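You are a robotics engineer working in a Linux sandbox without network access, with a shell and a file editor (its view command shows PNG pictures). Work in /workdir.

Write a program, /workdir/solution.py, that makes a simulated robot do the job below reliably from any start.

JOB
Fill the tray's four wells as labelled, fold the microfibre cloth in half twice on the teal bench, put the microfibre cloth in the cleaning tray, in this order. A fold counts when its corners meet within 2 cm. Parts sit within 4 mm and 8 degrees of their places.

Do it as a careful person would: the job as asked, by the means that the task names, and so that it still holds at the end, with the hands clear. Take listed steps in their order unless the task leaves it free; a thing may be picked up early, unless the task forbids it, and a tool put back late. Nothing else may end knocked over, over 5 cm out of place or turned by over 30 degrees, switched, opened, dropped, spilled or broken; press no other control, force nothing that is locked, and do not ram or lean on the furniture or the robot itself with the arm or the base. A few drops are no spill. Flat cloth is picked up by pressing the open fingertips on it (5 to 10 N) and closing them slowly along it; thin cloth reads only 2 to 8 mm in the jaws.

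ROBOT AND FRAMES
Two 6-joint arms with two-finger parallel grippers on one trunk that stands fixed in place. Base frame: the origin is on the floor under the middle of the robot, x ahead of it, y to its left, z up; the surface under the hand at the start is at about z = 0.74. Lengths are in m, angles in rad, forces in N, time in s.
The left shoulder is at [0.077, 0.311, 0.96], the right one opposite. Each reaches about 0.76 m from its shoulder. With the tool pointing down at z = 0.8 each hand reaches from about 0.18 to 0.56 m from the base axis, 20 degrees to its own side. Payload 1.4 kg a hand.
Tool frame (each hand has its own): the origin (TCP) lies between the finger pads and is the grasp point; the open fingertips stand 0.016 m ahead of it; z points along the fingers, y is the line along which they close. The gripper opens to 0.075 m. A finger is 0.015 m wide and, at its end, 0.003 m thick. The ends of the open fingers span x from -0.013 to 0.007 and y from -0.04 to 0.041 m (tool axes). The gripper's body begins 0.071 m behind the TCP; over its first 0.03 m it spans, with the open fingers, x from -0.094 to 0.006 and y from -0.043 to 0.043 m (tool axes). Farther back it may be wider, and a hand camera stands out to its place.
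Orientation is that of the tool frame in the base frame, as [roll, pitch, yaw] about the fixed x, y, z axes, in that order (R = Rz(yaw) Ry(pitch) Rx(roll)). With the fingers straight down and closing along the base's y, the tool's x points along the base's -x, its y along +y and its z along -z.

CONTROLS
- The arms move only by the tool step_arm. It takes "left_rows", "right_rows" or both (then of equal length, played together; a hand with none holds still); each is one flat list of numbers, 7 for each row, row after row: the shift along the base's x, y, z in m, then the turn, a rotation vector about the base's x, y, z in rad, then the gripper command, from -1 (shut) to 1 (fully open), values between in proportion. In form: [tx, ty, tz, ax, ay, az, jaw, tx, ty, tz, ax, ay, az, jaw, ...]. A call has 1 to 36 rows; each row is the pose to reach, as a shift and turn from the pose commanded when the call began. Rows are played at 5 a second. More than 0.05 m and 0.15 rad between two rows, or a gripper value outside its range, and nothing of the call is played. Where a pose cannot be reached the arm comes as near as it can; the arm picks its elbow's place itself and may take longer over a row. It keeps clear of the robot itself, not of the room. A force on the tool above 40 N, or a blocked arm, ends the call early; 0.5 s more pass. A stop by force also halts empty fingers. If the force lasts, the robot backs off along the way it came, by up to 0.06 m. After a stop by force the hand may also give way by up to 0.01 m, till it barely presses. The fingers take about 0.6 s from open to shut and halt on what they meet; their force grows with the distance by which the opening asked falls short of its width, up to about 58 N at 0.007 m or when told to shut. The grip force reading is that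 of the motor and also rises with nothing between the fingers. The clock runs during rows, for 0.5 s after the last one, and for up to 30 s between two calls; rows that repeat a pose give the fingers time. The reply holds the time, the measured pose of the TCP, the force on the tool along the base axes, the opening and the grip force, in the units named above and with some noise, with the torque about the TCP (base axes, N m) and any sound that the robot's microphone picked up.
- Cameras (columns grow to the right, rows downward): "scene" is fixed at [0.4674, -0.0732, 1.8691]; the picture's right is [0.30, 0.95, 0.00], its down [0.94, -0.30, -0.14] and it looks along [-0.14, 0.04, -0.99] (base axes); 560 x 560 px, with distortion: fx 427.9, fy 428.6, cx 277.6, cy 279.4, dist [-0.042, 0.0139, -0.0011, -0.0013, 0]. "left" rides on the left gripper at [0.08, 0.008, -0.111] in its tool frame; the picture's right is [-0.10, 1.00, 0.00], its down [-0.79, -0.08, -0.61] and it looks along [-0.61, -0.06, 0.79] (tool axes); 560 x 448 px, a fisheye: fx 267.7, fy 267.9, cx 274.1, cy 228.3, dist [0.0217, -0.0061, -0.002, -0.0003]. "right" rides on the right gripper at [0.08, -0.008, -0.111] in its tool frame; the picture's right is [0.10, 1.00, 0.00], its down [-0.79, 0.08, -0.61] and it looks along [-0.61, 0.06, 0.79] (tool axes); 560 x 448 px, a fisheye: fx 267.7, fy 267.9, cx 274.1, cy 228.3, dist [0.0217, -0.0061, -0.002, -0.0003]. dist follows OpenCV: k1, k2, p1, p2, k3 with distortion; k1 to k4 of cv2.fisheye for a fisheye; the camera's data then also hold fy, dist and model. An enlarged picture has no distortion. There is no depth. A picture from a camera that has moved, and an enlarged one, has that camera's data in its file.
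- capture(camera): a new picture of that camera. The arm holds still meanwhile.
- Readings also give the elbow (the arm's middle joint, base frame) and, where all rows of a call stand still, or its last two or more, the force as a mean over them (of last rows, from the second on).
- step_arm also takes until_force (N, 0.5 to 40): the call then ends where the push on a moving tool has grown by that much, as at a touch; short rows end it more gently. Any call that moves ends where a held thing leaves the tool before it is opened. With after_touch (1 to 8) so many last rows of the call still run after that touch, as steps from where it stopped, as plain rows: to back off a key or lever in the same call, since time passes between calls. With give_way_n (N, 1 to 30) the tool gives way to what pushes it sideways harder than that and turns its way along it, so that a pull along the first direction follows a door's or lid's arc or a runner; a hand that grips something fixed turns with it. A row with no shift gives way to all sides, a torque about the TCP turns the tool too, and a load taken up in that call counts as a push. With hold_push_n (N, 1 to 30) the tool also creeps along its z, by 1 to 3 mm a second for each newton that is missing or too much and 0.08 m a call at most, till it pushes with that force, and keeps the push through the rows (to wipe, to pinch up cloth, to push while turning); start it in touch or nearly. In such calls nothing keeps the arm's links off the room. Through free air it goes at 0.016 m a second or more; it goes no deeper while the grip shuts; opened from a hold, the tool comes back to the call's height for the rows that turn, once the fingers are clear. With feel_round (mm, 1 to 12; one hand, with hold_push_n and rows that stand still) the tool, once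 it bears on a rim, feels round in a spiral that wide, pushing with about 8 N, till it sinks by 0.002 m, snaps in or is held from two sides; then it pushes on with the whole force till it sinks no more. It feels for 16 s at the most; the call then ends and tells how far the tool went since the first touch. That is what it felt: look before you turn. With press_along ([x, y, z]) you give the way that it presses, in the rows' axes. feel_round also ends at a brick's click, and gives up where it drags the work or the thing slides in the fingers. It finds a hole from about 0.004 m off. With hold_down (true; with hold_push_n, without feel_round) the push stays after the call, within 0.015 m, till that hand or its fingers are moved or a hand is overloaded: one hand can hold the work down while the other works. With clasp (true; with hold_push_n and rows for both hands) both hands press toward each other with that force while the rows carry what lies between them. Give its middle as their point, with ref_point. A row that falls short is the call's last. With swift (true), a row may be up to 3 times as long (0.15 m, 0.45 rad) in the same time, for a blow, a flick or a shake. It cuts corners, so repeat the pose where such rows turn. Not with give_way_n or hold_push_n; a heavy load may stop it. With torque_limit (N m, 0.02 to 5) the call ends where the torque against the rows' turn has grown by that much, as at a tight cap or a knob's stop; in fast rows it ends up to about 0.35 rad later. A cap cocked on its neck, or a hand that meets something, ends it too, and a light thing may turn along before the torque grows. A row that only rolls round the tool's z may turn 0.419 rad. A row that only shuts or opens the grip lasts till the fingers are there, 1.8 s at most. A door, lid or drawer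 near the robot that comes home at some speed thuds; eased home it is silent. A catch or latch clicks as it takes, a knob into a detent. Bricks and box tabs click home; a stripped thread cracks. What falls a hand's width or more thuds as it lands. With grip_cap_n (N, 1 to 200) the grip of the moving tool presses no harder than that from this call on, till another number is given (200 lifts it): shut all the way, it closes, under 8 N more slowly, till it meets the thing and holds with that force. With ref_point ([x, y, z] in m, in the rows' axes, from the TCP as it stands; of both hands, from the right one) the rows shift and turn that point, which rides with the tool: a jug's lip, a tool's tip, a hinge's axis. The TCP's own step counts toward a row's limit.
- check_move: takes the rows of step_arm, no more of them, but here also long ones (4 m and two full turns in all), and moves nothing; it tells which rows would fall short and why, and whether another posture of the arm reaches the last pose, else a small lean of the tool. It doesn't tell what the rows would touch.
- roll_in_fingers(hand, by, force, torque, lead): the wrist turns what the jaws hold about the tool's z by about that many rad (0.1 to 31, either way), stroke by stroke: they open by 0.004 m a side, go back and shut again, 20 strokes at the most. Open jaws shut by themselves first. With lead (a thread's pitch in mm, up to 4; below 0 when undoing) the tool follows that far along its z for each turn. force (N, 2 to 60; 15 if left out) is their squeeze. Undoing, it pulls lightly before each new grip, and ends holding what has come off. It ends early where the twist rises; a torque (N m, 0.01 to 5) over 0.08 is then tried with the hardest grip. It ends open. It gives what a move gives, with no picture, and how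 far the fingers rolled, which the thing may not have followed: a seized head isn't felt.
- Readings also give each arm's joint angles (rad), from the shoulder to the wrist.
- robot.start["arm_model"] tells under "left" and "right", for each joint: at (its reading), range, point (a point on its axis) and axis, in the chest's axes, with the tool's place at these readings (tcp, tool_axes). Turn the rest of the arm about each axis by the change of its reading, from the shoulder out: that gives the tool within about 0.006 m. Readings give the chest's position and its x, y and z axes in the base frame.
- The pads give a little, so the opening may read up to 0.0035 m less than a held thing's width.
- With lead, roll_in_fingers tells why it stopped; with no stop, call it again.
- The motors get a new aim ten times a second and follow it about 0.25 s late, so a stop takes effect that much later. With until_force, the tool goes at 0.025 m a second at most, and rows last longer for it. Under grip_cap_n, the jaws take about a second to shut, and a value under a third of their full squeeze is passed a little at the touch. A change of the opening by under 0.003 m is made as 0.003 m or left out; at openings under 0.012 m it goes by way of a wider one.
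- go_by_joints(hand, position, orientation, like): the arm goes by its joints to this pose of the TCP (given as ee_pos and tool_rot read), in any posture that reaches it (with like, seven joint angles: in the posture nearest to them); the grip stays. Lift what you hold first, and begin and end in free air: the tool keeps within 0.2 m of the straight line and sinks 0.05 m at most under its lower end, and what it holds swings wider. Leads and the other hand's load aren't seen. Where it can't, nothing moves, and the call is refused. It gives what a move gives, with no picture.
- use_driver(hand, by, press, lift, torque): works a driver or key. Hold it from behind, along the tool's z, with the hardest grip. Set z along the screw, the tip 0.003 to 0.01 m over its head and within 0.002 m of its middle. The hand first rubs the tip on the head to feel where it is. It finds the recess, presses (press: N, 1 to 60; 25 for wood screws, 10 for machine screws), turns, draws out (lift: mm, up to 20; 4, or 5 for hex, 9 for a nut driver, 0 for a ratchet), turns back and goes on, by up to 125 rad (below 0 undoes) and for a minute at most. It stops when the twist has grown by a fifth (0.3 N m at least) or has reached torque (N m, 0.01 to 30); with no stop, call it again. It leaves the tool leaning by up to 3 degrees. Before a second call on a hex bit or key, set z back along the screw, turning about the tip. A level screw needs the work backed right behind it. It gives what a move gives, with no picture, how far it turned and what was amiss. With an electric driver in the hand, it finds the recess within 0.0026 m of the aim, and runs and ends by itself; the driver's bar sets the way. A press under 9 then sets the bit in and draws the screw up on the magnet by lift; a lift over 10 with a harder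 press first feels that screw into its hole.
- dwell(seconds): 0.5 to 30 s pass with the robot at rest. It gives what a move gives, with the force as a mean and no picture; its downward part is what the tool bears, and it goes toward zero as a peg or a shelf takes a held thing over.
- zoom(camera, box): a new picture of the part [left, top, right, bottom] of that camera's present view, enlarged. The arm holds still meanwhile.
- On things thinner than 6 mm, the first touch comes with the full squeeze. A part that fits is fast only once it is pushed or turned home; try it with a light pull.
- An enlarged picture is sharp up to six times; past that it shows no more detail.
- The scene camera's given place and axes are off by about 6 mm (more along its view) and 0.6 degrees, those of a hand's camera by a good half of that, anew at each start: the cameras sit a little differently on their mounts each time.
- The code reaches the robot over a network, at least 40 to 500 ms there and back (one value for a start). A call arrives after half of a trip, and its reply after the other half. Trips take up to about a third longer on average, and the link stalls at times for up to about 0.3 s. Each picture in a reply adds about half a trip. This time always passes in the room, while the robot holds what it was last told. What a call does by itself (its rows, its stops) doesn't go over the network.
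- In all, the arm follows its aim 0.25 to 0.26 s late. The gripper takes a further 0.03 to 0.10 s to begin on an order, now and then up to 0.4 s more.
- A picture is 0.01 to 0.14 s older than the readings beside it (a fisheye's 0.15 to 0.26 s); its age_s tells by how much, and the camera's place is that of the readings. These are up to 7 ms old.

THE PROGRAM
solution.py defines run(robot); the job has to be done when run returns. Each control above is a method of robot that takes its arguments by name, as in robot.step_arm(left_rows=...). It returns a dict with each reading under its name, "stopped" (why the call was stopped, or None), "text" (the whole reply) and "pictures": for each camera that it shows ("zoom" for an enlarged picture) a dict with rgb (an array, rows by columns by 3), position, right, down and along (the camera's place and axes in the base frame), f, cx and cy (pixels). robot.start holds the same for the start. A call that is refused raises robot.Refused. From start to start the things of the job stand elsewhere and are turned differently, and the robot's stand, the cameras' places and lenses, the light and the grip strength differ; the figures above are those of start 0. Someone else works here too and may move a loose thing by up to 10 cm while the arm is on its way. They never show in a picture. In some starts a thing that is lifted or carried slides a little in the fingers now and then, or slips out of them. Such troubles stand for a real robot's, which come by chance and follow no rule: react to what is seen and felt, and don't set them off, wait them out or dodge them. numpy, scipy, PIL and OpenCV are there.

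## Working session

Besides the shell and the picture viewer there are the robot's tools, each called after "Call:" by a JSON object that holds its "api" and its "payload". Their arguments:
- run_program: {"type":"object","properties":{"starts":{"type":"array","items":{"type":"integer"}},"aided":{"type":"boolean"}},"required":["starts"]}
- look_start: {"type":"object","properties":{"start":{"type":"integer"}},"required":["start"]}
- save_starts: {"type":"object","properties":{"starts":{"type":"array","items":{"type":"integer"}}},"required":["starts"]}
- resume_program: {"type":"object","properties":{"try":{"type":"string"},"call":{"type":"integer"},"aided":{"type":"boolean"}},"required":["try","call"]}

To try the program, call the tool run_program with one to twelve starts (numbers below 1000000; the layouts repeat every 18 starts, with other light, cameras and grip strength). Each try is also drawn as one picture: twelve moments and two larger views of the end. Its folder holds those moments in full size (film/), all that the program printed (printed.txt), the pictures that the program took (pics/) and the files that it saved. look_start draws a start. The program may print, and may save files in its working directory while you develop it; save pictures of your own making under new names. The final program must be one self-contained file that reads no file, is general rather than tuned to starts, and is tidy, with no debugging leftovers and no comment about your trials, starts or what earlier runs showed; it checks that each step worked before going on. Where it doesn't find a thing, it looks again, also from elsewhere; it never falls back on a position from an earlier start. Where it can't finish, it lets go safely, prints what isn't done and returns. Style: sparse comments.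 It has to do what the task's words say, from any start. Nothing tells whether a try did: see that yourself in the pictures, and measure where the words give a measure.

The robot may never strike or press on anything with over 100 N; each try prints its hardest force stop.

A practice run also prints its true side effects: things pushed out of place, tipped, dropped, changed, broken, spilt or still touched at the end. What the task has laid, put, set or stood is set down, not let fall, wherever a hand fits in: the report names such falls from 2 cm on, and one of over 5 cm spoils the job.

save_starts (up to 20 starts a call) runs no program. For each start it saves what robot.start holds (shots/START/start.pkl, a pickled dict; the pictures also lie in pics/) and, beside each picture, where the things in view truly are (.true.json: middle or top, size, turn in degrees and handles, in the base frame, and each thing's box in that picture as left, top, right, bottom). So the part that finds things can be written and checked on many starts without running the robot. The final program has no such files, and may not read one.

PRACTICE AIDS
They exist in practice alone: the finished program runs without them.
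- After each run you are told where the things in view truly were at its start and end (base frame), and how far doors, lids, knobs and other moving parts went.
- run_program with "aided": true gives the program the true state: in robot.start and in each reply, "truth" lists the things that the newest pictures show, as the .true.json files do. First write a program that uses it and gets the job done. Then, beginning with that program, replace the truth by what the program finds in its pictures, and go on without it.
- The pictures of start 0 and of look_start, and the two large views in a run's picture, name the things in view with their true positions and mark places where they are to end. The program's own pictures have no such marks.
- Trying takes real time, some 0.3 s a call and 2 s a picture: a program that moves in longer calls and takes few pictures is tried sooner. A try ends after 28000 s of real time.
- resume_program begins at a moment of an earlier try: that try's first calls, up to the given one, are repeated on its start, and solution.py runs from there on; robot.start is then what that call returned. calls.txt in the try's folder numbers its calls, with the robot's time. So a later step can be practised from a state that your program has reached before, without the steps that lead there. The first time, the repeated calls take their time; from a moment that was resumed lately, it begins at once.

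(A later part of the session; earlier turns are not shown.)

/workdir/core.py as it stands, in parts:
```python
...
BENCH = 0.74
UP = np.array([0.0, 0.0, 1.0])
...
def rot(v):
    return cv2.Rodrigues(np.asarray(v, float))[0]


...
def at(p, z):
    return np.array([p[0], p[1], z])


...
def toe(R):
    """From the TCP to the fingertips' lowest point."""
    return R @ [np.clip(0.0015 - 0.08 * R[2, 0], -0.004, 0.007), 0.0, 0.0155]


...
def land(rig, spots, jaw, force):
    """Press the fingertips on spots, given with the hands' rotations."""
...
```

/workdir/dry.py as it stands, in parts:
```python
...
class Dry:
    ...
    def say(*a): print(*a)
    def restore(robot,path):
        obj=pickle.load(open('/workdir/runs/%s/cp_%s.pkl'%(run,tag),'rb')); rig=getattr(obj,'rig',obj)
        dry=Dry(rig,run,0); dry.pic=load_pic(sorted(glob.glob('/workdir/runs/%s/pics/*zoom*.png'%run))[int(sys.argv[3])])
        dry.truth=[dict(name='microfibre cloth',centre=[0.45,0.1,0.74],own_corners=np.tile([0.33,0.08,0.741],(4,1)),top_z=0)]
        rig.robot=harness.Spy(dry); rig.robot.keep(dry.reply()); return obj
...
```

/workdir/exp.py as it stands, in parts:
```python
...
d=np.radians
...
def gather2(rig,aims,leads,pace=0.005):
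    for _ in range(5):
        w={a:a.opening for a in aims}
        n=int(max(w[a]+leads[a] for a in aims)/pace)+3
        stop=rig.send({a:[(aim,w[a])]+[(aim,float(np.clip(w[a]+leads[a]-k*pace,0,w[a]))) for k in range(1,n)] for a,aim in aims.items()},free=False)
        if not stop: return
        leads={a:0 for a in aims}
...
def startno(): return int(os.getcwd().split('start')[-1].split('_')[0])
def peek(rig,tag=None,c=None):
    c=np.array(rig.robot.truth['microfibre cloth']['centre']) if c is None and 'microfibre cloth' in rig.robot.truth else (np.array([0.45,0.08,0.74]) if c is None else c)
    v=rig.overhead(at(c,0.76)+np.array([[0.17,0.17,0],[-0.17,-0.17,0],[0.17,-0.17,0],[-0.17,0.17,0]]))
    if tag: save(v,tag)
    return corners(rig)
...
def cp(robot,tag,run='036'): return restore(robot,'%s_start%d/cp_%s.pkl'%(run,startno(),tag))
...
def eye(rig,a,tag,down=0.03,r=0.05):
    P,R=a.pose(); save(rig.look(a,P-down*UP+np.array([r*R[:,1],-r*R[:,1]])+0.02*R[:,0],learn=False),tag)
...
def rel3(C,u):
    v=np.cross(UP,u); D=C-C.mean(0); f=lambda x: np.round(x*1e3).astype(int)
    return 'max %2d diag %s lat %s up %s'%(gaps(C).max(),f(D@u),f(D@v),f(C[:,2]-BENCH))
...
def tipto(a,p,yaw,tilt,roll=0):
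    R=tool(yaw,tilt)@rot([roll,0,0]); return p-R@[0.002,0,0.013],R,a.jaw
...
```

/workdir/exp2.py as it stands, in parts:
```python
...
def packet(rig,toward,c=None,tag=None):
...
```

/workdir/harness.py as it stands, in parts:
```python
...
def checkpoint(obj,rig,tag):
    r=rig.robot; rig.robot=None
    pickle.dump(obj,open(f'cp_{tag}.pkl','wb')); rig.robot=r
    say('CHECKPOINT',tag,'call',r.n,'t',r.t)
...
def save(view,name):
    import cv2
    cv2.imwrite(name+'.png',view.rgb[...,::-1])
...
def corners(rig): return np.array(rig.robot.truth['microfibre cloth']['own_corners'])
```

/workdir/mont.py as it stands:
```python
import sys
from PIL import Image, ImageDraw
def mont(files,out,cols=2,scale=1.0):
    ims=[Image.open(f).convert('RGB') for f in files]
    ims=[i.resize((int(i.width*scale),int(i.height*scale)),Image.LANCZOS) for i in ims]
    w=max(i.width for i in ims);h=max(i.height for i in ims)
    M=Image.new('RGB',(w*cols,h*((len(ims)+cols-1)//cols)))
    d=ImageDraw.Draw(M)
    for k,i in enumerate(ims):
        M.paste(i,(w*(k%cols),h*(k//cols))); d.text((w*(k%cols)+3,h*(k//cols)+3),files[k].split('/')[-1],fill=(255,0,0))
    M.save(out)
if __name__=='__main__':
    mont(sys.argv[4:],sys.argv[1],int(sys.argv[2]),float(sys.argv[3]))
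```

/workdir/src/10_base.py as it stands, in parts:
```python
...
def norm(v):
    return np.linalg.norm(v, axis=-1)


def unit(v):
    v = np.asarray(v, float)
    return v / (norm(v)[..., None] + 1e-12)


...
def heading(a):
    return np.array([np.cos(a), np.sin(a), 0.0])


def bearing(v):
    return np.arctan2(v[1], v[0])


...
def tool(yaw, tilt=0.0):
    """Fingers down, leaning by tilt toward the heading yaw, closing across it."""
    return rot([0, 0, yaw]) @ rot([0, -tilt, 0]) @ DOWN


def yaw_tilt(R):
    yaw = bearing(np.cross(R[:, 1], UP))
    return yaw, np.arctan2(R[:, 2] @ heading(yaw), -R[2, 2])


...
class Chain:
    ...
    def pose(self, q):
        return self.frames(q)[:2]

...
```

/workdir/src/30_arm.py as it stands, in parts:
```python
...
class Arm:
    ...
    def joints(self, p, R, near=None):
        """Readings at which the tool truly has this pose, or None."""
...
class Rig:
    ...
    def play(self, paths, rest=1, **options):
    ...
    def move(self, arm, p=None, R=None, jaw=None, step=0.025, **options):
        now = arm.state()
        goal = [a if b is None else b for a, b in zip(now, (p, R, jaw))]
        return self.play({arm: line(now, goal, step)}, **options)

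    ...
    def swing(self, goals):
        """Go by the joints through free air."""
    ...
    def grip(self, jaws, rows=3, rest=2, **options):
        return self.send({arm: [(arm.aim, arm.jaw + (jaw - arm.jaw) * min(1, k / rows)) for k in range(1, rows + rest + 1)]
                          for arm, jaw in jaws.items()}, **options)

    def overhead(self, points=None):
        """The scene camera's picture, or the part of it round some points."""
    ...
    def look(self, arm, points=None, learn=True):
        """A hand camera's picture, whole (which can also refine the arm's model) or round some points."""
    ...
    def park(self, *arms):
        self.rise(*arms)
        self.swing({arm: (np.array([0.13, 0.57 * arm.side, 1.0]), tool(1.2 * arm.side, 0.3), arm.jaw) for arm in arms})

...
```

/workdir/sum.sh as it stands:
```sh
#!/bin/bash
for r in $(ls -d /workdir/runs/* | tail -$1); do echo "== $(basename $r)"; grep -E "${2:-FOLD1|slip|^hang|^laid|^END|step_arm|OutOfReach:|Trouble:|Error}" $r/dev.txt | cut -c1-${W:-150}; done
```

Call:
{"api": "resume_program", "payload": {"try": "036_start136", "call": 57, "aided": true}}

```text
start 136: the program ran to its end; ended at 134 s after 16 calls; force stops 0; side effects: ct cloth is still touched; picture: runs/084_start136/film.png
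truly, at the start (base frame, m): air blower middle [0.205, 0.399, 0.792], turned -126.0 degrees; screen cleaner middle [0.426, 0.351, 0.794], turned -79.0 degrees; dust brush middle [0.328, 0.337, 0.781], turned 8.0 degrees; swab tube middle [0.248, 0.232, 0.779], turned -112.0 degrees; microfibre cloth middle [0.441, 0.057, 0.742], its own corners [[0.249, 0.17, 0.741], [0.324, -0.133, 0.741], [0.633, -0.053, 0.741], [0.557, 0.242, 0.741]], 99% lying open; teal bench top [0.498, -0.275, 0.74], turned -90.0 degrees; tray top [0.313, -0.265, 0.744], turned -90.0 degrees; cleaning tray middle [0.35, -0.265, 0.754], turned -90.0 degrees
truly, at the end (base frame, m): air blower middle [0.205, 0.399, 0.792], turned -126.0 degrees; screen cleaner middle [0.426, 0.351, 0.794], turned -79.0 degrees; dust brush middle [0.328, 0.337, 0.781], turned 8.0 degrees; swab tube middle [0.248, 0.232, 0.779], turned -112.0 degrees; microfibre cloth middle [0.453, 0.095, 0.752], its own corners [[0.429, 0.183, 0.755], [0.619, 0.054, 0.741], [0.616, 0.081, 0.741], [0.411, 0.202, 0.767]], 43% lying open; teal bench top [0.498, -0.275, 0.74], turned -90.0 degrees; tray top [0.313, -0.265, 0.744], turned -90.0 degrees; bridge bar middle [0.214, -0.665, 0.745], turned -90.0 degrees; white phone middle [0.283, -0.54, 0.745], turned -90.0 degrees; thumb nut middle [0.27, -0.665, 0.747], turned 0.0 degrees; thumb nut middle [0.328, -0.665, 0.747], turned 0.0 degrees; pressure plate middle [0.283, -0.79, 0.748], turned -90.0 degrees; green pad middle [0.423, -0.5, 0.744], turned 0.0 degrees
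```

Call:
{"api": "resume_program", "payload": {"try": "036_start173", "call": 56, "aided": true}}

```text
start 173: the program ran to its end; ended at 151 s after 16 calls; force stops 0; side effects: ct cloth is still touched; picture: runs/085_start173/film.png
truly, at the start (base frame, m): air blower middle [0.444, 0.444, 0.792], turned -100.0 degrees; screen cleaner middle [0.265, 0.491, 0.794], turned -112.0 degrees; dust brush middle [0.248, 0.429, 0.781], turned -83.0 degrees; swab tube middle [0.235, 0.329, 0.779], turned -120.0 degrees; microfibre cloth middle [0.398, 0.103, 0.742], its own corners [[0.239, 0.259, 0.741], [0.239, -0.054, 0.741], [0.558, -0.049, 0.741], [0.554, 0.256, 0.741]], 96% lying open; teal bench top [0.498, -0.225, 0.74], turned -90.0 degrees; tray top [0.313, -0.215, 0.744], turned -90.0 degrees; cleaning tray middle [0.35, -0.215, 0.754], turned -90.0 degrees
truly, at the end (base frame, m): air blower middle [0.444, 0.444, 0.792], turned -100.0 degrees; screen cleaner middle [0.265, 0.491, 0.794], turned -112.0 degrees; dust brush middle [0.248, 0.429, 0.781], turned -83.0 degrees; swab tube middle [0.235, 0.329, 0.779], turned -120.0 degrees; microfibre cloth middle [0.45, 0.096, 0.753], its own corners [[0.428, 0.213, 0.741], [0.611, 0.075, 0.741], [0.612, 0.077, 0.743], [0.413, 0.196, 0.76]], 42% lying open; teal bench top [0.498, -0.225, 0.74], turned -90.0 degrees; tray top [0.313, -0.215, 0.744], turned -90.0 degrees; bridge bar middle [0.214, -0.615, 0.745], turned -90.0 degrees; thumb nut middle [0.27, -0.615, 0.747], turned 0.0 degrees; white phone middle [0.283, -0.49, 0.745], turned -90.0 degrees; thumb nut middle [0.328, -0.615, 0.747], turned 0.0 degrees; pressure plate middle [0.283, -0.74, 0.748], turned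 -90.0 degrees; cleaning tray middle [0.35, -0.215, 0.754], turned -90.0 degrees; green pad middle [0.423, -0.45, 0.744], turned 0.0 degrees; red pad middle [0.423, -0.78, 0.744], turned 0.0 degrees
```

```bash
cd /workdir; W=170 ./sum.sh 3 "."; rm -f tmp/m.png; python mont.py tmp/m.png 3 0.7 $(for r in $(ls -d runs/* | tail -3); do echo $r/z0.png $r/z1.png $r/z2.png; done)
```

```text
== 083_start154
PARAM -36 0.012 8 strip held B-T [-6 -8 -1] free B-T [-4  1 -2]
s 0.095
open 0.0043
slip [ 8. -1.] moved B,T left [35. 37.] right [31. 34.]
slip [-20.   0.] moved B,T left [69. 43.] right [43. 47.]
up [0.005 0.001 0.003 0.024]
== 084_start136
PARAM -36 0.012 8 strip held B-T [ 1 -1 -2] free B-T [ 1 -4 -1]
s 0.095
open 0.0039
slip [-1. 15.] moved B,T left [37. 37.] right [22. 35.]
slip [-26.  21.] moved B,T left [67. 41.] right [27. 46.]
up [0.015 0.001 0.001 0.027]
== 085_start173
PARAM -36 0.012 8 strip held B-T [-4 -1 -2] free B-T [-4 -1 -2]
s 0.095
open 0.0043
slip [24.  1.] moved B,T left [16. 35.] right [28. 31.]
slip [2. 0.] moved B,T left [42. 39.] right [49. 51.]
up [0.001 0.001 0.003 0.02 ]
```

View /workdir/tmp/m.png

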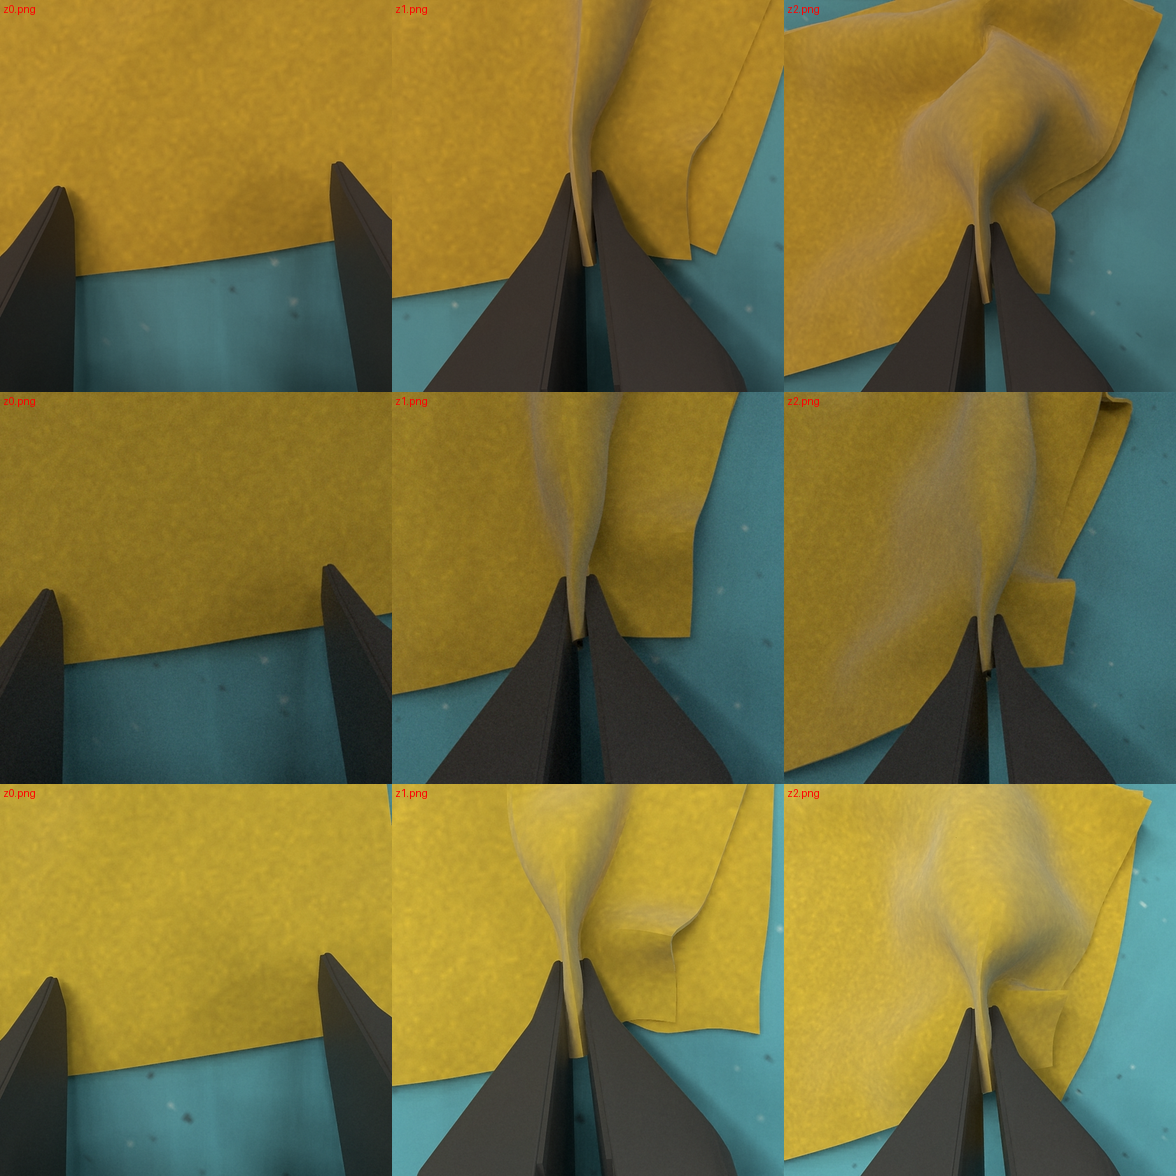

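```bash
cd /workdir; grep -l "slip" runs/*/dev.txt | tr '\n' ' '; echo; for r in $(grep -l "slip" runs/0[3-7]*/dev.txt); do n=$(grep -c "^slip" $r); if [ $n -ge 4 ]; then echo == $r; grep -E "^slip|PARAM|open" $r | cut -c1-130; fi; done | head -60; for r in 076 077 078 075 074 079 080 081 082; do echo == $r; grep -E "PARAM|^off|^slip|END" runs/${r}_*/dev.txt | cut -c1-130; done
```

```text
runs/030_start10/dev.txt runs/030_start28/dev.txt runs/030_start29/dev.txt runs/030_start46/dev.txt runs/030_start47/dev.txt runs/030_start58/dev.txt runs/030_start65/dev.txt runs/030_start76/dev.txt runs/030_start94/dev.txt runs/033_start62/dev.txt runs/034_start11/dev.txt runs/035_start80/dev.txt runs/036_start136/dev.txt runs/036_start137/dev.txt runs/036_start154/dev.txt runs/036_start166/dev.txt runs/036_start172/dev.txt runs/036_start173/dev.txt runs/037_start173/dev.txt runs/038_start136/dev.txt runs/039_start134/dev.txt runs/040_start173/dev.txt runs/041_start136/dev.txt runs/042_start134/dev.txt runs/043_start173/dev.txt runs/044_start136/dev.txt runs/045_start173/dev.txt runs/046_start136/dev.txt runs/047_start172/dev.txt runs/048_start173/dev.txt runs/049_start136/dev.txt runs/050_start172/dev.txt runs/053_start190/dev.txt runs/053_start191/dev.txt runs/053_start202/dev.txt runs/053_start206/dev.txt runs/053_start208/dev.txt runs/074_start136/dev.txt runs/075_start173/dev.txt runs/076_start136/dev.txt runs/077_start137/dev.txt runs/079_start136/dev.txt runs/080_start166/dev.txt runs/081_start172/dev.txt runs/082_start173/dev.txt runs/083_start154/dev.txt runs/084_start136/dev.txt runs/085_start173/dev.txt 
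== runs/043_start173/dev.txt
slip [ 4. -3.]
press l p [0.4983 0.1152 0.7557] yt [-135.4    4.9] roll 0.0 F [ 2.4  0.9 10.9] open 73.7 g 0.0 lag [ 11.  64.  46.   9. -43. -11.
press r p [0.4226 0.046  0.7519] yt [44.7 45.4] roll 0.8 F [ 0.4 -0.3 11.7] open 74.5 g 0.0 lag [  2.  73.  35. 130.  22.   5.]
slip [ 5. -3.] moved B,T left [5. 6.] right [7. 7.]
slip [ 4. -2.] moved B,T left [14. 14.] right [13. 14.]
slip [ 4. -2.] moved B,T left [20. 20.] right [23. 23.]
slip [ 7. -1.] moved B,T left [28. 30.] right [28. 29.]
slip [11. -1.] moved B,T left [28. 35.] right [30. 32.]
== runs/044_start136/dev.txt
slip [-1.  1.]
press l p [0.4957 0.1197 0.7564] yt [-135.7    4.5] roll -0.7 F [-0.1  0.5 12.2] open 74.5 g 0.1 lag [ 6. 72. 37.  5. -8. -8.]
press r p [0.4255 0.0495 0.7566] yt [45.1 46.7] roll 0.6 F [-0.2  0.3 11.2] open 73.3 g 0.0 lag [ -6.  69.  33. 144.   1. -13.]
slip [1. 1.] moved B,T left [ 8. 10.] right [4. 4.]
slip [0. 2.] moved B,T left [18. 19.] right [10. 11.]
slip [0. 3.] moved B,T left [24. 25.] right [19. 21.]
slip [1. 4.] moved B,T left [30. 32.] right [24. 27.]
slip [ 2. 11.] moved B,T left [32. 35.] right [24. 33.]
== 076
PARAM (22, 9) 1 (0.014, 0.022) 0.074 strip held B-T [ 1 -1 -2] free B-T [ 1 -4 -1]
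off 3.8 1.0 -> 5.8 1.4 open 3.9 3.1
slip [-1. 14.] moved B,T left [30. 29.] right [27. 39.]
END max 19 diag [  5 -10   8  -2] lat [-2 -1  5 -2] up [3 5 3 1]
== 077
PARAM (22, 9) 1 (0.014, 0.022) 0.074 strip held B-T [-6 -3 -2] free B-T [-4 -1 -2]
off 5.8 0.9 -> 1.8 -1.0 open 3.4 3.8
slip [ 8. -1.] moved B,T left [43. 46.] right [29. 30.]
END max  8 diag [ 2  2  0 -4] lat [ 2 -1 -2  1] up [3 5 6 1]
== 078
PARAM (22, 9) 1 (0.014, 0.022) 0.074 strip held B-T [-4 -1 -2] free B-T [-4  0 -2]
== 075
slip [ 9. -1.]
END max 22 along [-5  5  5 -7] across [ -7   8   9 -10] up [3 1 2 1]
== 074
slip [ 1. 26.]
END max 50 along [ -5  20  -4 -12] across [ 12 -26   5  10] up [ 2 13  4  1]
== 079
PARAM (29, 9) 1 (0.014, 0.022) 0.074 strip held B-T [ 1 -1 -2] free B-T [ 1 -4 -1]
off 3.2 2.0 -> 6.3 6.6 open 4.3 3.5
slip [-1. 18.] moved B,T left [31. 31.] right [24. 40.]
END max 26 diag [-2  3  6 -7] lat [  4 -16  10   2] up [3 6 2 1]
== 080
PARAM (29, 9) 1 (0.014, 0.022) 0.074 strip held B-T [-4 -1 -2] free B-T [-4  0 -2]
off 0.2 -1.5 -> -1.7 -1.9 open 4.8 3.7
slip [ 5. -1.] moved B,T left [40. 40.] right [29. 32.]
END max 17 diag [ 6 -4 -2  1] lat [ 7 -6 -3  2] up [2 5 6 1]
== 081
PARAM (29, 9) 1 (0.014, 0.022) 0.074 strip held B-T [-2  2 -2] free B-T [-1 -1 -2]
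off 6.9 1.5 -> -1.4 2.9 open 4.1 3.1
slip [19.  1.] moved B,T left [25. 42.] right [30. 33.]
END max 45 diag [ 4  3 -4 -3] lat [-29   9   4  16] up [1 3 5 1]
== 082
PARAM (29, 9) 1 (0.014, 0.022) 0.074 strip held B-T [-4 -1 -2] free B-T [-4 -1 -2]
off 8.1 2.3 -> 4.1 2.9 open 3.5 2.7
slip [10. -1.] moved B,T left [28. 33.] right [32. 34.]
END max 27 diag [ 4  3  2 -9] lat [-17   5   5   7] up [2 1 3 1]
```

```bash
cd /workdir; cat >> exp2.py <<'E'
def leaned(arm,path):
    def lean(pose,a):
        p,R,jaw=pose; T=rot(a*np.cross(unit(at(p-arm.shoulder,0)),UP)); tip=R@[0.002,0,0.013]
        return p+tip-T@tip,T@R,jaw
    def fits(pose): return arm.joints(pose[0]+0.004*unit(pose[0]-arm.shoulder),pose[1]) is not None and arm.joints(*pose[:2]) is not None
    need=np.array([next((a for k in range(20) for a in (0.05*k,-0.05*k) if fits(lean(pose,a))),0.0) for pose in path])
    fade=0.05*np.abs(np.arange(len(path))[:,None]-np.arange(len(path)))
    need=np.maximum(need-fade,0).max(1)+np.minimum(need+fade,0).min(1)
    say('   lean max %.2f min %.2f end %.2f'%(need.max(),need.min(),need[-1]))
    return [lean(pose,a) for pose,a in zip(path,need)]
def kpath(a,keys,step):
    p,R=a.pose(); y,t=yaw_tilt(R); rows=[np.r_[p+R@[0.002,0,0.013],y,t]]
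    for k in keys:
        ch=np.array(k,float)-rows[-1]; n=int(max(norm(ch[:3])/step,np.abs(ch[3:]).max()/0.09))+1
        rows+=list(rows[-1]+ch*np.arange(1,n+1)[:,None]/n)
    return [tipto(a,r[:3],r[3],r[4]) for r in rows[1:]]
def shift_in(rig,a,K,yaw,floor=BENCH,tilts=(25,20,0),tag='r',keys=((0.225,0.215),(0.165,0.18),(0,0.006)),over=0.0):
    p,R=a.pose(); y0=yaw_tilt(R)[0]; h0=heading(y0); h=heading(yaw); K=at(K,floor)
    S=lambda s,z,t: (*(K+s*h+z*UP),yaw,d(t))
    up=kpath(a,[(*(p+0.03*h0+0.06*UP),y0,0),(*at(p+0.13*h0,BENCH+0.245+over),y0,0),S(keys[0][0],0.25+over,tilts[0])],0.02)
    rig.play({a:leaned(a,up)},rest=3); say('hang',rel3(peek(rig,tag+'u'),-h))
    rig.play({a:leaned(a,kpath(a,[S(*k,t) for k,t in zip(keys,tilts)],0.012))}); say('laid',rel3(peek(rig,tag+'l'),-h))
    rig.grip({a:0.04},5,1); P=a.pose()[0]; rig.move(a,P+0.05*UP); eye(rig,a,tag+'t',0.05); rig.park(a); C=peek(rig,tag+'e'); say('END',rel3(C,-h),'K off',np.round((C.mean(0)-K)@rot(bearing(-h)*UP)*1e3)[:2])
def straddle(rig,a,toward,D,tag):
    K,u,wd=packet(rig,d(toward),tag=tag+'b'); say('D',D,'dir %.0f'%np.degrees(bearing(u)),'before',rel3(corners(rig),u),'width %.0f'%(wd*1e3))
    yaw=bearing(-u); spot=at(K-D*u,BENCH)
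    for k in range(8):
        R=tool(yaw+a.side*0.04*k)
        if all(a.joints(spot+z*UP,R) is not None and abs(a.joints(spot+z*UP,R)[5])<2.0 for z in (0.015,0.08)): break
    rig.swing({a:(at(spot,0.82),R,0.074)})
    aims=land(rig,{a:(spot,R)},0.074,5); Z=lambda t: save(rig.look(a,at(spot,0.75)+np.array([0.045*R[:,1],-0.045*R[:,1]]),learn=False),tag+t)
    C=corners(rig); tp=a.pose()[0]+toe(a.pose()[1]); say('  k',k,'depth',np.round((C-tp)@u*1e3),'lat',np.round((C-tp)@np.cross(UP,u)*1e3)); Z('0')
    gather2(rig,aims,{a:0}); rig.grip({a:0},1,2,free=False); Z('1'); say('pinched',rel3(peek(rig),u),'open %.1f'%(a.opening*1e3))
def two_step(rig,D1=0.018,D2=0.016):
    straddle(rig,rig.left,45,D1,'k'); shift_in(rig,rig.left,(0.33,-0.01),d(45)); checkpoint(rig,rig,'s1')
    rig.overhead(); B=np.array(rig.robot.truth['tray']['top'])
    straddle(rig,rig.right,-135,D2,'m'); shift_in(rig,rig.right,B[:2]-0.065,d(45),0.744,tag='t',over=0.03); checkpoint(rig,rig,'s2')
E
cat > solution.py <<'E'
import sys; sys.path.insert(0,'/workdir')
from exp2 import *
import glob
@guarded
def run(robot):
    s=startno(); two_step(cp(robot,"f2",{136:'079',137:'077',166:'080',172:'081',173:'082'}[s]))
E
sed -i "s/top_z=0)\]/top_z=0),dict(name='tray',top=[0.313,-0.215,0.744])]/" dry.py
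python dry.py 082_start173 f2 -1 2>&1 | tail -20
```

```text
D 0.018 dir 41 before max  0 diag [0 0 0 0] lat [0 0 0 0] up [1 1 1 1] width 60
  k 0 depth [-163. -163. -163. -163.] lat [39. 39. 39. 39.]
pinched max  0 diag [0 0 0 0] lat [0 0 0 0] up [1 1 1 1] open 4.0
   lean max 0.00 min 0.00 end 0.00
hang max  0 diag [0 0 0 0] lat [0 0 0 0] up [1 1 1 1]
   lean max 0.00 min 0.00 end 0.00
laid max  0 diag [0 0 0 0] lat [0 0 0 0] up [1 1 1 1]
END max  0 diag [0 0 0 0] lat [0 0 0 0] up [1 1 1 1] K off [-64. -64.]
D 0.016 dir -139 before max  0 diag [0 0 0 0] lat [0 0 0 0] up [1 1 1 1] width 52
  k 0 depth [-31. -31. -31. -31.] lat [-37. -37. -37. -37.]
pinched max  0 diag [0 0 0 0] lat [0 0 0 0] up [1 1 1 1] open 4.0
   lean max 0.60 min 0.00 end 0.00
hang max  0 diag [0 0 0 0] lat [0 0 0 0] up [1 1 1 1]
   lean max 0.00 min 0.00 end 0.00
laid max  0 diag [0 0 0 0] lat [0 0 0 0] up [1 1 1 1]
END max  0 diag [0 0 0 0] lat [0 0 0 0] up [1 1 1 1] K off [-313. -197.]
```

Call:
{"api": "resume_program", "payload": {"try": "082_start173", "call": 78, "aided": true}}

```text
start 173: the program ran to its end; ended at 293 s after 47 calls; force stops 0; side effects: none; picture: runs/086_start173/film.png
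truly, at the start (base frame, m): air blower middle [0.444, 0.444, 0.792], turned -100.0 degrees; screen cleaner middle [0.265, 0.491, 0.794], turned -112.0 degrees; dust brush middle [0.248, 0.429, 0.781], turned -83.0 degrees; swab tube middle [0.235, 0.329, 0.779], turned -120.0 degrees; microfibre cloth middle [0.398, 0.103, 0.742], its own corners [[0.239, 0.259, 0.741], [0.239, -0.054, 0.741], [0.558, -0.049, 0.741], [0.554, 0.256, 0.741]], 96% lying open; teal bench top [0.498, -0.225, 0.74], turned -90.0 degrees; tray top [0.313, -0.215, 0.744], turned -90.0 degrees; cleaning tray middle [0.35, -0.215, 0.754], turned -90.0 degrees
truly, at the end (base frame, m): air blower middle [0.444, 0.444, 0.792], turned -100.0 degrees; screen cleaner middle [0.265, 0.491, 0.794], turned -112.0 degrees; dust brush middle [0.248, 0.429, 0.781], turned -83.0 degrees; swab tube middle [0.235, 0.329, 0.779], turned -120.0 degrees; microfibre cloth middle [0.321, -0.188, 0.763], its own corners [[0.237, -0.277, 0.752], [0.246, -0.28, 0.749], [0.238, -0.286, 0.756], [0.458, -0.139, 0.754]], 24% lying open; teal bench top [0.498, -0.225, 0.74], turned -90.0 degrees; tray top [0.313, -0.215, 0.744], turned -90.0 degrees; bridge bar middle [0.214, -0.615, 0.745], turned -90.0 degrees; thumb nut middle [0.27, -0.615, 0.747], turned 0.0 degrees; white phone middle [0.283, -0.49, 0.745], turned -90.0 degrees; thumb nut middle [0.328, -0.615, 0.747], turned 0.0 degrees; pressure plate middle [0.283, -0.74, 0.748], turned -90.0 degrees; green pad middle [0.423, -0.45, 0.744], turned 0.0 degrees; red pad middle [0.423, -0.78, 0.744], turned 0.0 degrees
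```

Call:
{"api": "resume_program", "payload": {"try": "079_start136", "call": 79, "aided": true}}

```text
start 136: the program ran to its end; ended at 276 s after 48 calls; force stops 0; side effects: none; picture: runs/087_start136/film.png
truly, at the start (base frame, m): air blower middle [0.205, 0.399, 0.792], turned -126.0 degrees; screen cleaner middle [0.426, 0.351, 0.794], turned -79.0 degrees; dust brush middle [0.328, 0.337, 0.781], turned 8.0 degrees; swab tube middle [0.248, 0.232, 0.779], turned -112.0 degrees; microfibre cloth middle [0.441, 0.057, 0.742], its own corners [[0.249, 0.17, 0.741], [0.324, -0.133, 0.741], [0.633, -0.053, 0.741], [0.557, 0.242, 0.741]], 99% lying open; teal bench top [0.498, -0.275, 0.74], turned -90.0 degrees; tray top [0.313, -0.265, 0.744], turned -90.0 degrees; cleaning tray middle [0.35, -0.265, 0.754], turned -90.0 degrees
truly, at the end (base frame, m): air blower middle [0.205, 0.399, 0.792], turned -126.0 degrees; screen cleaner middle [0.426, 0.351, 0.794], turned -79.0 degrees; dust brush middle [0.328, 0.337, 0.781], turned 8.0 degrees; swab tube middle [0.248, 0.232, 0.779], turned -112.0 degrees; microfibre cloth middle [0.321, -0.237, 0.761], its own corners [[0.25, -0.322, 0.752], [0.234, -0.314, 0.748], [0.231, -0.334, 0.745], [0.387, -0.244, 0.745]], 25% lying open; teal bench top [0.498, -0.275, 0.74], turned -90.0 degrees; tray top [0.313, -0.265, 0.744], turned -90.0 degrees; bridge bar middle [0.214, -0.665, 0.745], turned -90.0 degrees; white phone middle [0.283, -0.54, 0.745], turned -90.0 degrees; thumb nut middle [0.27, -0.665, 0.747], turned 0.0 degrees; thumb nut middle [0.328, -0.665, 0.747], turned 0.0 degrees; pressure plate middle [0.283, -0.79, 0.748], turned -90.0 degrees; green pad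 middle [0.423, -0.5, 0.744], turned 0.0 degrees
```

Call:
{"api": "resume_program", "payload": {"try": "077_start137", "call": 78, "aided": true}}

```text
start 137: the program ran to its end; ended at 291 s after 46 calls; force stops 0; side effects: none; picture: runs/088_start137/film.png
truly, at the start (base frame, m): air blower middle [0.444, 0.444, 0.792], turned -100.0 degrees; screen cleaner middle [0.265, 0.491, 0.794], turned -112.0 degrees; dust brush middle [0.248, 0.429, 0.781], turned -83.0 degrees; swab tube middle [0.235, 0.329, 0.779], turned -120.0 degrees; microfibre cloth middle [0.398, 0.103, 0.742], its own corners [[0.239, 0.259, 0.741], [0.239, -0.054, 0.741], [0.558, -0.049, 0.741], [0.554, 0.256, 0.741]], 96% lying open; teal bench top [0.498, -0.225, 0.74], turned -90.0 degrees; tray top [0.313, -0.215, 0.744], turned -90.0 degrees; cleaning tray middle [0.35, -0.215, 0.754], turned -90.0 degrees
truly, at the end (base frame, m): air blower middle [0.444, 0.444, 0.792], turned -100.0 degrees; screen cleaner middle [0.265, 0.491, 0.794], turned -112.0 degrees; dust brush middle [0.248, 0.429, 0.781], turned -83.0 degrees; swab tube middle [0.235, 0.329, 0.779], turned -120.0 degrees; microfibre cloth middle [0.322, -0.197, 0.765], its own corners [[0.24, -0.273, 0.745], [0.236, -0.279, 0.75], [0.232, -0.285, 0.762], [0.389, -0.182, 0.745]], 21% lying open; teal bench top [0.498, -0.225, 0.74], turned -90.0 degrees; tray top [0.313, -0.215, 0.744], turned -90.0 degrees; bridge bar middle [0.214, -0.615, 0.745], turned -90.0 degrees; thumb nut middle [0.27, -0.615, 0.747], turned 0.0 degrees; white phone middle [0.283, -0.49, 0.745], turned -90.0 degrees; thumb nut middle [0.328, -0.615, 0.747], turned 0.0 degrees; pressure plate middle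 [0.283, -0.74, 0.748], turned -90.0 degrees; green pad middle [0.423, -0.45, 0.744], turned 0.0 degrees; red pad middle [0.423, -0.78, 0.744], turned 0.0 degrees
```

```bash
cd /workdir; W=150 ./sum.sh 3 "."; rm -f tmp/m.png; python mont.py tmp/m.png 6 0.45 $(for r in $(ls -d runs/* | tail -3); do echo $r/k0.png $r/k1.png $r/rt.png $r/tu.png $r/tt.png $r/te.png; done)
```

```text
== 086_start173
D 0.018 dir 41 before max 27 diag [  5   3   2 -10] lat [-16   5   5   6] up [2 1 3 1] width 59
  k 0 depth [18. 16. 15.  4.] lat [-16.   5.   5.   6.]
pinched max 25 diag [  1   4   5 -10] lat [-2  1  1  0] up [16  9 21  1] open 5.3
   lean max 0.05 min 0.00 end 0.00
hang max 241 diag [-6 -9  0 15] lat [-14 -11 -11  36] up [257 247 260  24]
   lean max 0.00 min 0.00 end 0.00
laid max 201 diag [  42   44   46 -132] lat [-24 -21 -21  67] up [17  7 23  1]
END max 199 diag [  47   42   47 -136] lat [-20 -18 -19  58] up [6 7 8 1] K off [-39.  27.]
CHECKPOINT s1 call 24 t 237.6
D 0.016 dir -112 before max 199 diag [  35   32   36 -103] lat [-37 -33 -36 105] up [6 7 8 1] width 31
  k 0 depth [  11.    7.   12. -127.] lat [ -6.  -2.  -5. 136.]
pinched max 196 diag [  34   32   38 -104] lat [-35 -33 -34 102] up [11  9 14  1] open 4.0
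   lean max 0.50 min 0.00 end 0.00
hang max 217 diag [  5   1   8 -14] lat [-11  -9 -11  32] up [280 280 281  69]
   lean max 0.00 min 0.00 end 0.00
laid max 262 diag [  63   60   67 -191] lat [-13 -11 -12  36] up [18 16 20 14]
END max 265 diag [  63   59   69 -191] lat [-19 -10 -11  40] up [12  9 16 14] K off [-57.   9.]
CHECKPOINT s2 call 47 t 291.9
== 087_start136
D 0.018 dir 40 before max 26 diag [-2  5  5 -8] lat [  3 -15  10   1] up [3 6 2 1] width 67
  k 0 depth [12. 18. 19.  6.] lat [  5. -14.  12.   3.]
pinched max 21 diag [-4  3  6 -5] lat [-1  0  1  1] up [ 1 15 19  1] open 4.3
   lean max 0.05 min 0.00 end 0.00
hang max 240 diag [-8  5  7 -4] lat [-11 -11 -10  33] up [248 256 258  22]
   lean max 0.00 min 0.00 end 0.00
laid max 187 diag [  35   45   46 -126] lat [-18 -19 -18  55] up [ 3 16 19  1]
END max 195 diag [  32   47   49 -128] lat [-15 -29 -12  56] up [ 6 14 14  1] K off [-38.  17.]
CHECKPOINT s1 call 24 t 226.8
D 0.016 dir -94 before max 195 diag [ 15  17  29 -61] lat [-33 -53 -41 126] up [ 6 14 14  1] width 46
  k 0 depth [  2.   4.  16. -74.] lat [ -2. -22. -10. 156.]
pinched max 173 diag [ 11  16  29 -57] lat [-37 -38 -37 112] up [ 9  9 17  1] open 3.9
   lean max 0.50 min 0.00 end 0.00
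hang max 227 diag [-5 -1 14 -8] lat [-10 -12 -10  33] up [291 288 289  68]
   lean max 0.00 min 0.00 end 0.00
laid max 175 diag [  33   37   50 -120] lat [-10 -10  -9  29] up [15 15 21  5]
END max 180 diag [  31   37   53 -121] lat [ -5 -22 -10  37] up [12  8  5  5] K off [-38.   1.]
CHECKPOINT s2 call 48 t 275.8
== 088_start137
D 0.018 dir 41 before max  8 diag [ 2  3  0 -4] lat [ 3 -1 -2  1] up [3 5 6 1] width 47
  k 0 depth [18. 19. 17. 12.] lat [ 1. -3. -4. -1.]
pinched max 26 diag [ 1 -1 -3  2] lat [ 0  0 -1  0] up [ 3 16 27  1] open 4.9
   lean max 0.00 min 0.00 end 0.00
hang max 21 diag [-3 -1  4  0] lat [-1  1 -1  2] up [246 255 266 252]
   lean max 0.00 min 0.00 end 0.00
laid max 43 diag [  7   5   7 -19] lat [  5   8   5 -18] up [ 6 15 28  2]
END max 46 diag [  4   7  10 -21] lat [  4   7   7 -18] up [ 1 17 24  1] K off [ -4. -13.]
CHECKPOINT s1 call 23 t 227.6
D 0.016 dir -131 before max 46 diag [  5   7  10 -22] lat [  3   7   6 -16] up [ 1 17 24  1] width 23
  k 0 depth [  6.   8.  12. -21.] lat [ -8.  -5.  -6. -28.]
pinched max 50 diag [  4   5  11 -20] lat [  7   9   6 -22] up [ 1 15 29  1] open 4.2
   lean max 0.55 min 0.00 end 0.00
hang max 210 diag [-9 -2  9  2] lat [-7 -5 -8 19] up [276 289 299  91]
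   lean max 0.00 min 0.00 end 0.00
laid max 186 diag [  42   43   48 -133] lat [-8 -6 -9 24] up [ 7 21 35  5]
END max 189 diag [  37   44   51 -133] lat [-11 -10  -8  30] up [ 5 10 22  5] K off [-36.   1.]
CHECKPOINT s2 call 46 t 290.2
```

View /workdir/tmp/m.png

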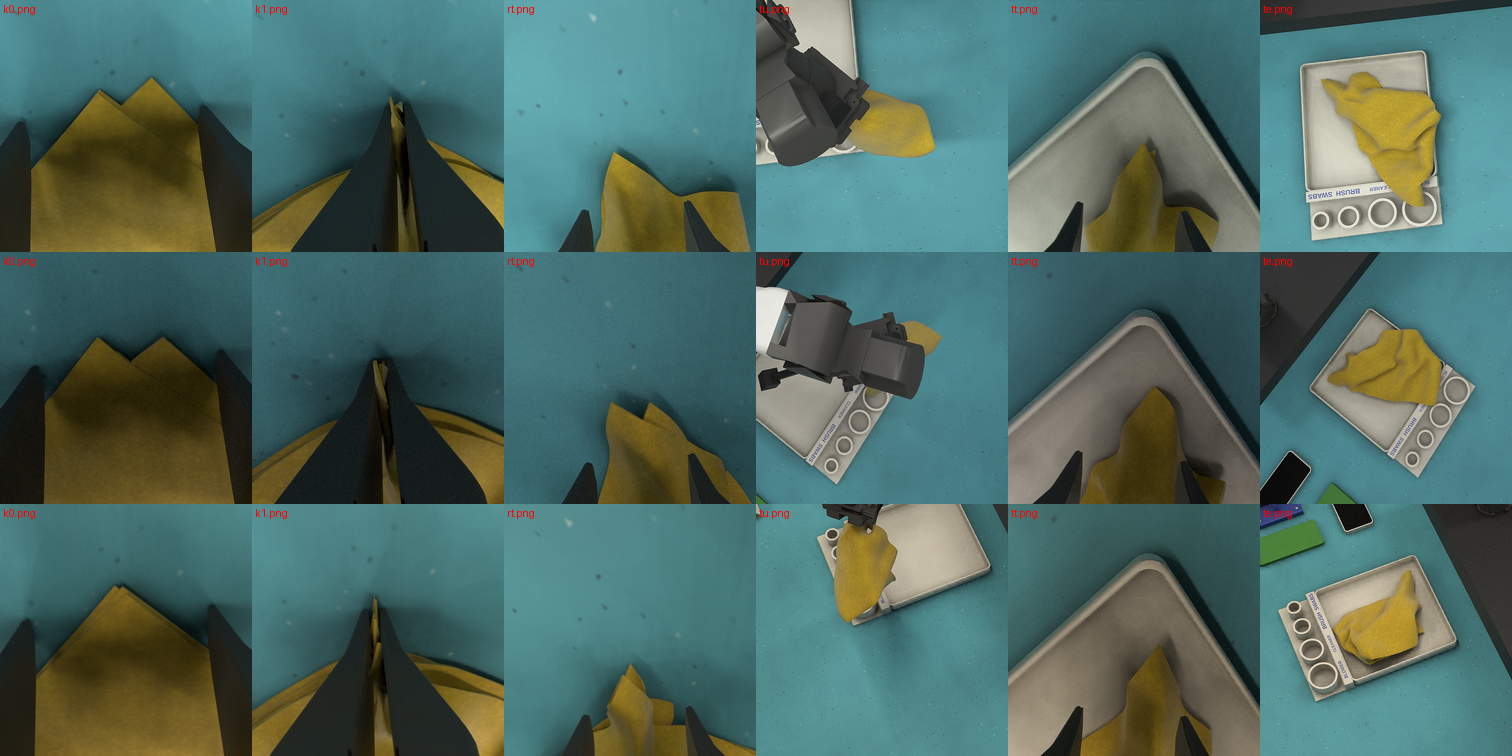

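```bash
cd /workdir; for r in runs/0{33,34,35,36,37,38,39,40,41,42,45,46,47,48,49,50,51,52,53,54,55,56}_*; do echo "== $(basename $r) $(grep -E 'PARAM' $r/dev.txt | cut -c1-70 | head -1)"; grep -E "FOLD1|^END" $r/dev.txt | cut -c1-110; done 2>/dev/null | awk '/^==/{h=$0;next}{if(h){print h;h=""};print "   "$0}' | head -70; grep CHECKPOINT runs/07[679]*/dev.txt runs/08[012]*/dev.txt | grep g2
```

```text
== 034_start11 
   END max 25 along [  1   7   7 -17] across [-2 -1  4 -2] up [1 2 3 1]
== 036_start130 
   FOLD1 near-far L [-1.  4. -2.] R [ 0.  1. -2.]
== 036_start134 
   FOLD1 near-far L [-1.  4. -2.] R [-2.  1. -2.]
== 036_start136 
   FOLD1 near-far L [-1. -1. -2.] R [-4. -1. -1.]
   END max 29 along [  9   9  -5 -12] across [ -4 -11   7   9] up [2 6 4 3]
== 036_start137 
   FOLD1 near-far L [-3.  6. -2.] R [-1.  4. -2.]
   END max 29 along [  9   8  -2 -15] across [-6 -9  6  9] up [2 4 5 1]
== 036_start148 
   FOLD1 near-far L [ 1.  4. -2.] R [-6.  2. -2.]
== 036_start152 
   FOLD1 near-far L [ 0.  3. -2.] R [ 0.  1. -2.]
== 036_start154 
   FOLD1 near-far L [-8.  6. -1.] R [ 1.  4. -2.]
   END max 21 along [10  0 -1 -8] across [-4 -1 -4  8] up [2 4 6 1]
== 036_start155 
   FOLD1 near-far L [-1.  5. -2.] R [ 1.  4. -2.]
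== 036_start166 
   FOLD1 near-far L [-1.  4. -2.] R [ 0.  4. -2.]
   END max 19 along [-1  5  2 -6] across [10 -8  4 -6] up [2 4 5 1]
== 036_start172 
   FOLD1 near-far L [ 2.  2. -2.] R [-1.  1. -2.]
   END max 20 along [ 5  2 -4 -4] across [ 9 -5  5 -9] up [3 4 6 1]
== 036_start173 
   FOLD1 near-far L [-1.  4. -2.] R [-1.  4. -2.]
   END max 48 along [ 16  18  -5 -29] across [ -1  -1  14 -12] up [1 5 1 1]
== 040_start173 
   END max 35 along [ 1  2  2 -5] across [-17  -7   7  17] up [2 5 3 4]
== 041_start136 
   END max 39 along [ -4 -16  15   5] across [-14  -8  -2  24] up [14  1 11  8]
== 042_start134 
   END max 71 along [  4   8   2 -14] across [-38 -15  23  30] up [4 5 2 1]
== 045_start173 PARAM share 0.4 w 0.062 F 10 pace 0.005 shift 0.0 width 141
   END max 24 along [-7 -2  3  7] across [-14   3   7   5] up [1 2 1 5]
== 048_start173 PARAM share 0.4 w 0.046 F 10 pace 0.005 shift 0.0 width 141
   END max 192 along [111 -73 -20 -17] across [ 36 -18  -6 -12] up [1 1 3 3]
== 053_start184 PARAM (0.002, 0.022) (8, 44) (8, 9) (0.074, 0.074) width 143
   FOLD1 near-far L [-4.  4.  0.] R [ 0.  3. -1.]
== 053_start188 PARAM (0.002, 0.022) (8, 44) (8, 9) (0.074, 0.074) width 139
   FOLD1 near-far L [-4. 16. -1.] R [16. 11.  0.]
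== 053_start190 PARAM (0.002, 0.022) (8, 44) (8, 9) (0.074, 0.074) width 140
   FOLD1 near-far L [ 1.  4. -2.] R [-1.  2. -2.]
   END max 49 along [ 17  -3  -3 -12] across [-26   3   8  14] up [4 1 2 1]
== 053_start191 PARAM (0.002, 0.022) (8, 44) (8, 9) (0.074, 0.074) width 147
   FOLD1 near-far L [-1.  8. -2.] R [15.  6. -1.]
   END max 75 along [ 19  22  -9 -31] across [-22 -21  10  32] up [1 2 1 1]
== 053_start202 PARAM (0.002, 0.022) (8, 44) (8, 9) (0.074, 0.074) width 145
   FOLD1 near-far L [-12.  19.  -1.] R [33. 16.  0.]
   END max 47 along [  3   2  18 -21] across [  3  16 -22   4] up [2 5 3 1]
== 053_start206 PARAM (0.002, 0.022) (8, 44) (8, 9) (0.074, 0.074) width 142
   FOLD1 near-far L [-5. 14. -1.] R [16. 12.  0.]
   END max 48 along [ -3  18  15 -29] across [-4  7 -2 -2] up [1 1 3 1]
== 053_start208 PARAM (0.002, 0.022) (8, 44) (8, 9) (0.074, 0.074) width 143
   FOLD1 near-far L [-1. 11. -2.] R [16. 11.  0.]
   END max 43 along [ -5  17  14 -25] across [  7   0 -12   6] up [1 1 3 1]
== 053_start209 PARAM (0.002, 0.022) (8, 44) (8, 9) (0.074, 0.074) width 145
   FOLD1 near-far L [-5. 16. -1.] R [17. 15.  0.]
== 054_start154 
   END max 37 along [ 19   0 -18  -1] across [-4 -3  0  6] up [4 4 5 1]
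== 055_start172 
   END max 28 along [  3   4   4 -13] across [ 10  -9 -12  11] up [ 8  9 10  5]
== 056_start136 
   END max 22 diag [ 0  1  1 -2] lat [-11  -8  10   9] up [2 5 8 1]
runs/076_start136/dev.txt:CHECKPOINT g2 call 13 t 132.2
runs/077_start137/dev.txt:CHECKPOINT g2 call 14 t 134.3
runs/079_start136/dev.txt:CHECKPOINT g2 call 14 t 132.7
runs/080_start166/dev.txt:CHECKPOINT g2 call 16 t 139.6
runs/081_start172/dev.txt:CHECKPOINT g2 call 16 t 115.0
runs/082_start173/dev.txt:CHECKPOINT g2 call 14 t 141.7
```

```bash
cd /workdir; ls runs/036_start154/*.png runs/077_start137/*.png | tr '\n' ' '; rm -f tmp/m.png; python mont.py tmp/m.png 4 0.7 runs/036_start154/fe.png runs/036_start154/fgl.png runs/077_start137/z1.png runs/077_start137/e.png runs/082_start173/e.png runs/079_start136/e.png runs/080_start166/e.png runs/036_start173/fe.png
```

```text
runs/036_start154/e.png runs/036_start154/fe.png runs/036_start154/fg.png runs/036_start154/fgl.png runs/036_start154/fgr.png runs/036_start154/film.png runs/036_start154/fp.png runs/036_start154/l.png runs/036_start154/sg.png runs/036_start154/sgl.png runs/036_start154/sgr.png runs/036_start154/sp.png runs/036_start154/u.png runs/077_start137/e.png runs/077_start137/film.png runs/077_start137/z0.png runs/077_start137/z1.png 
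```

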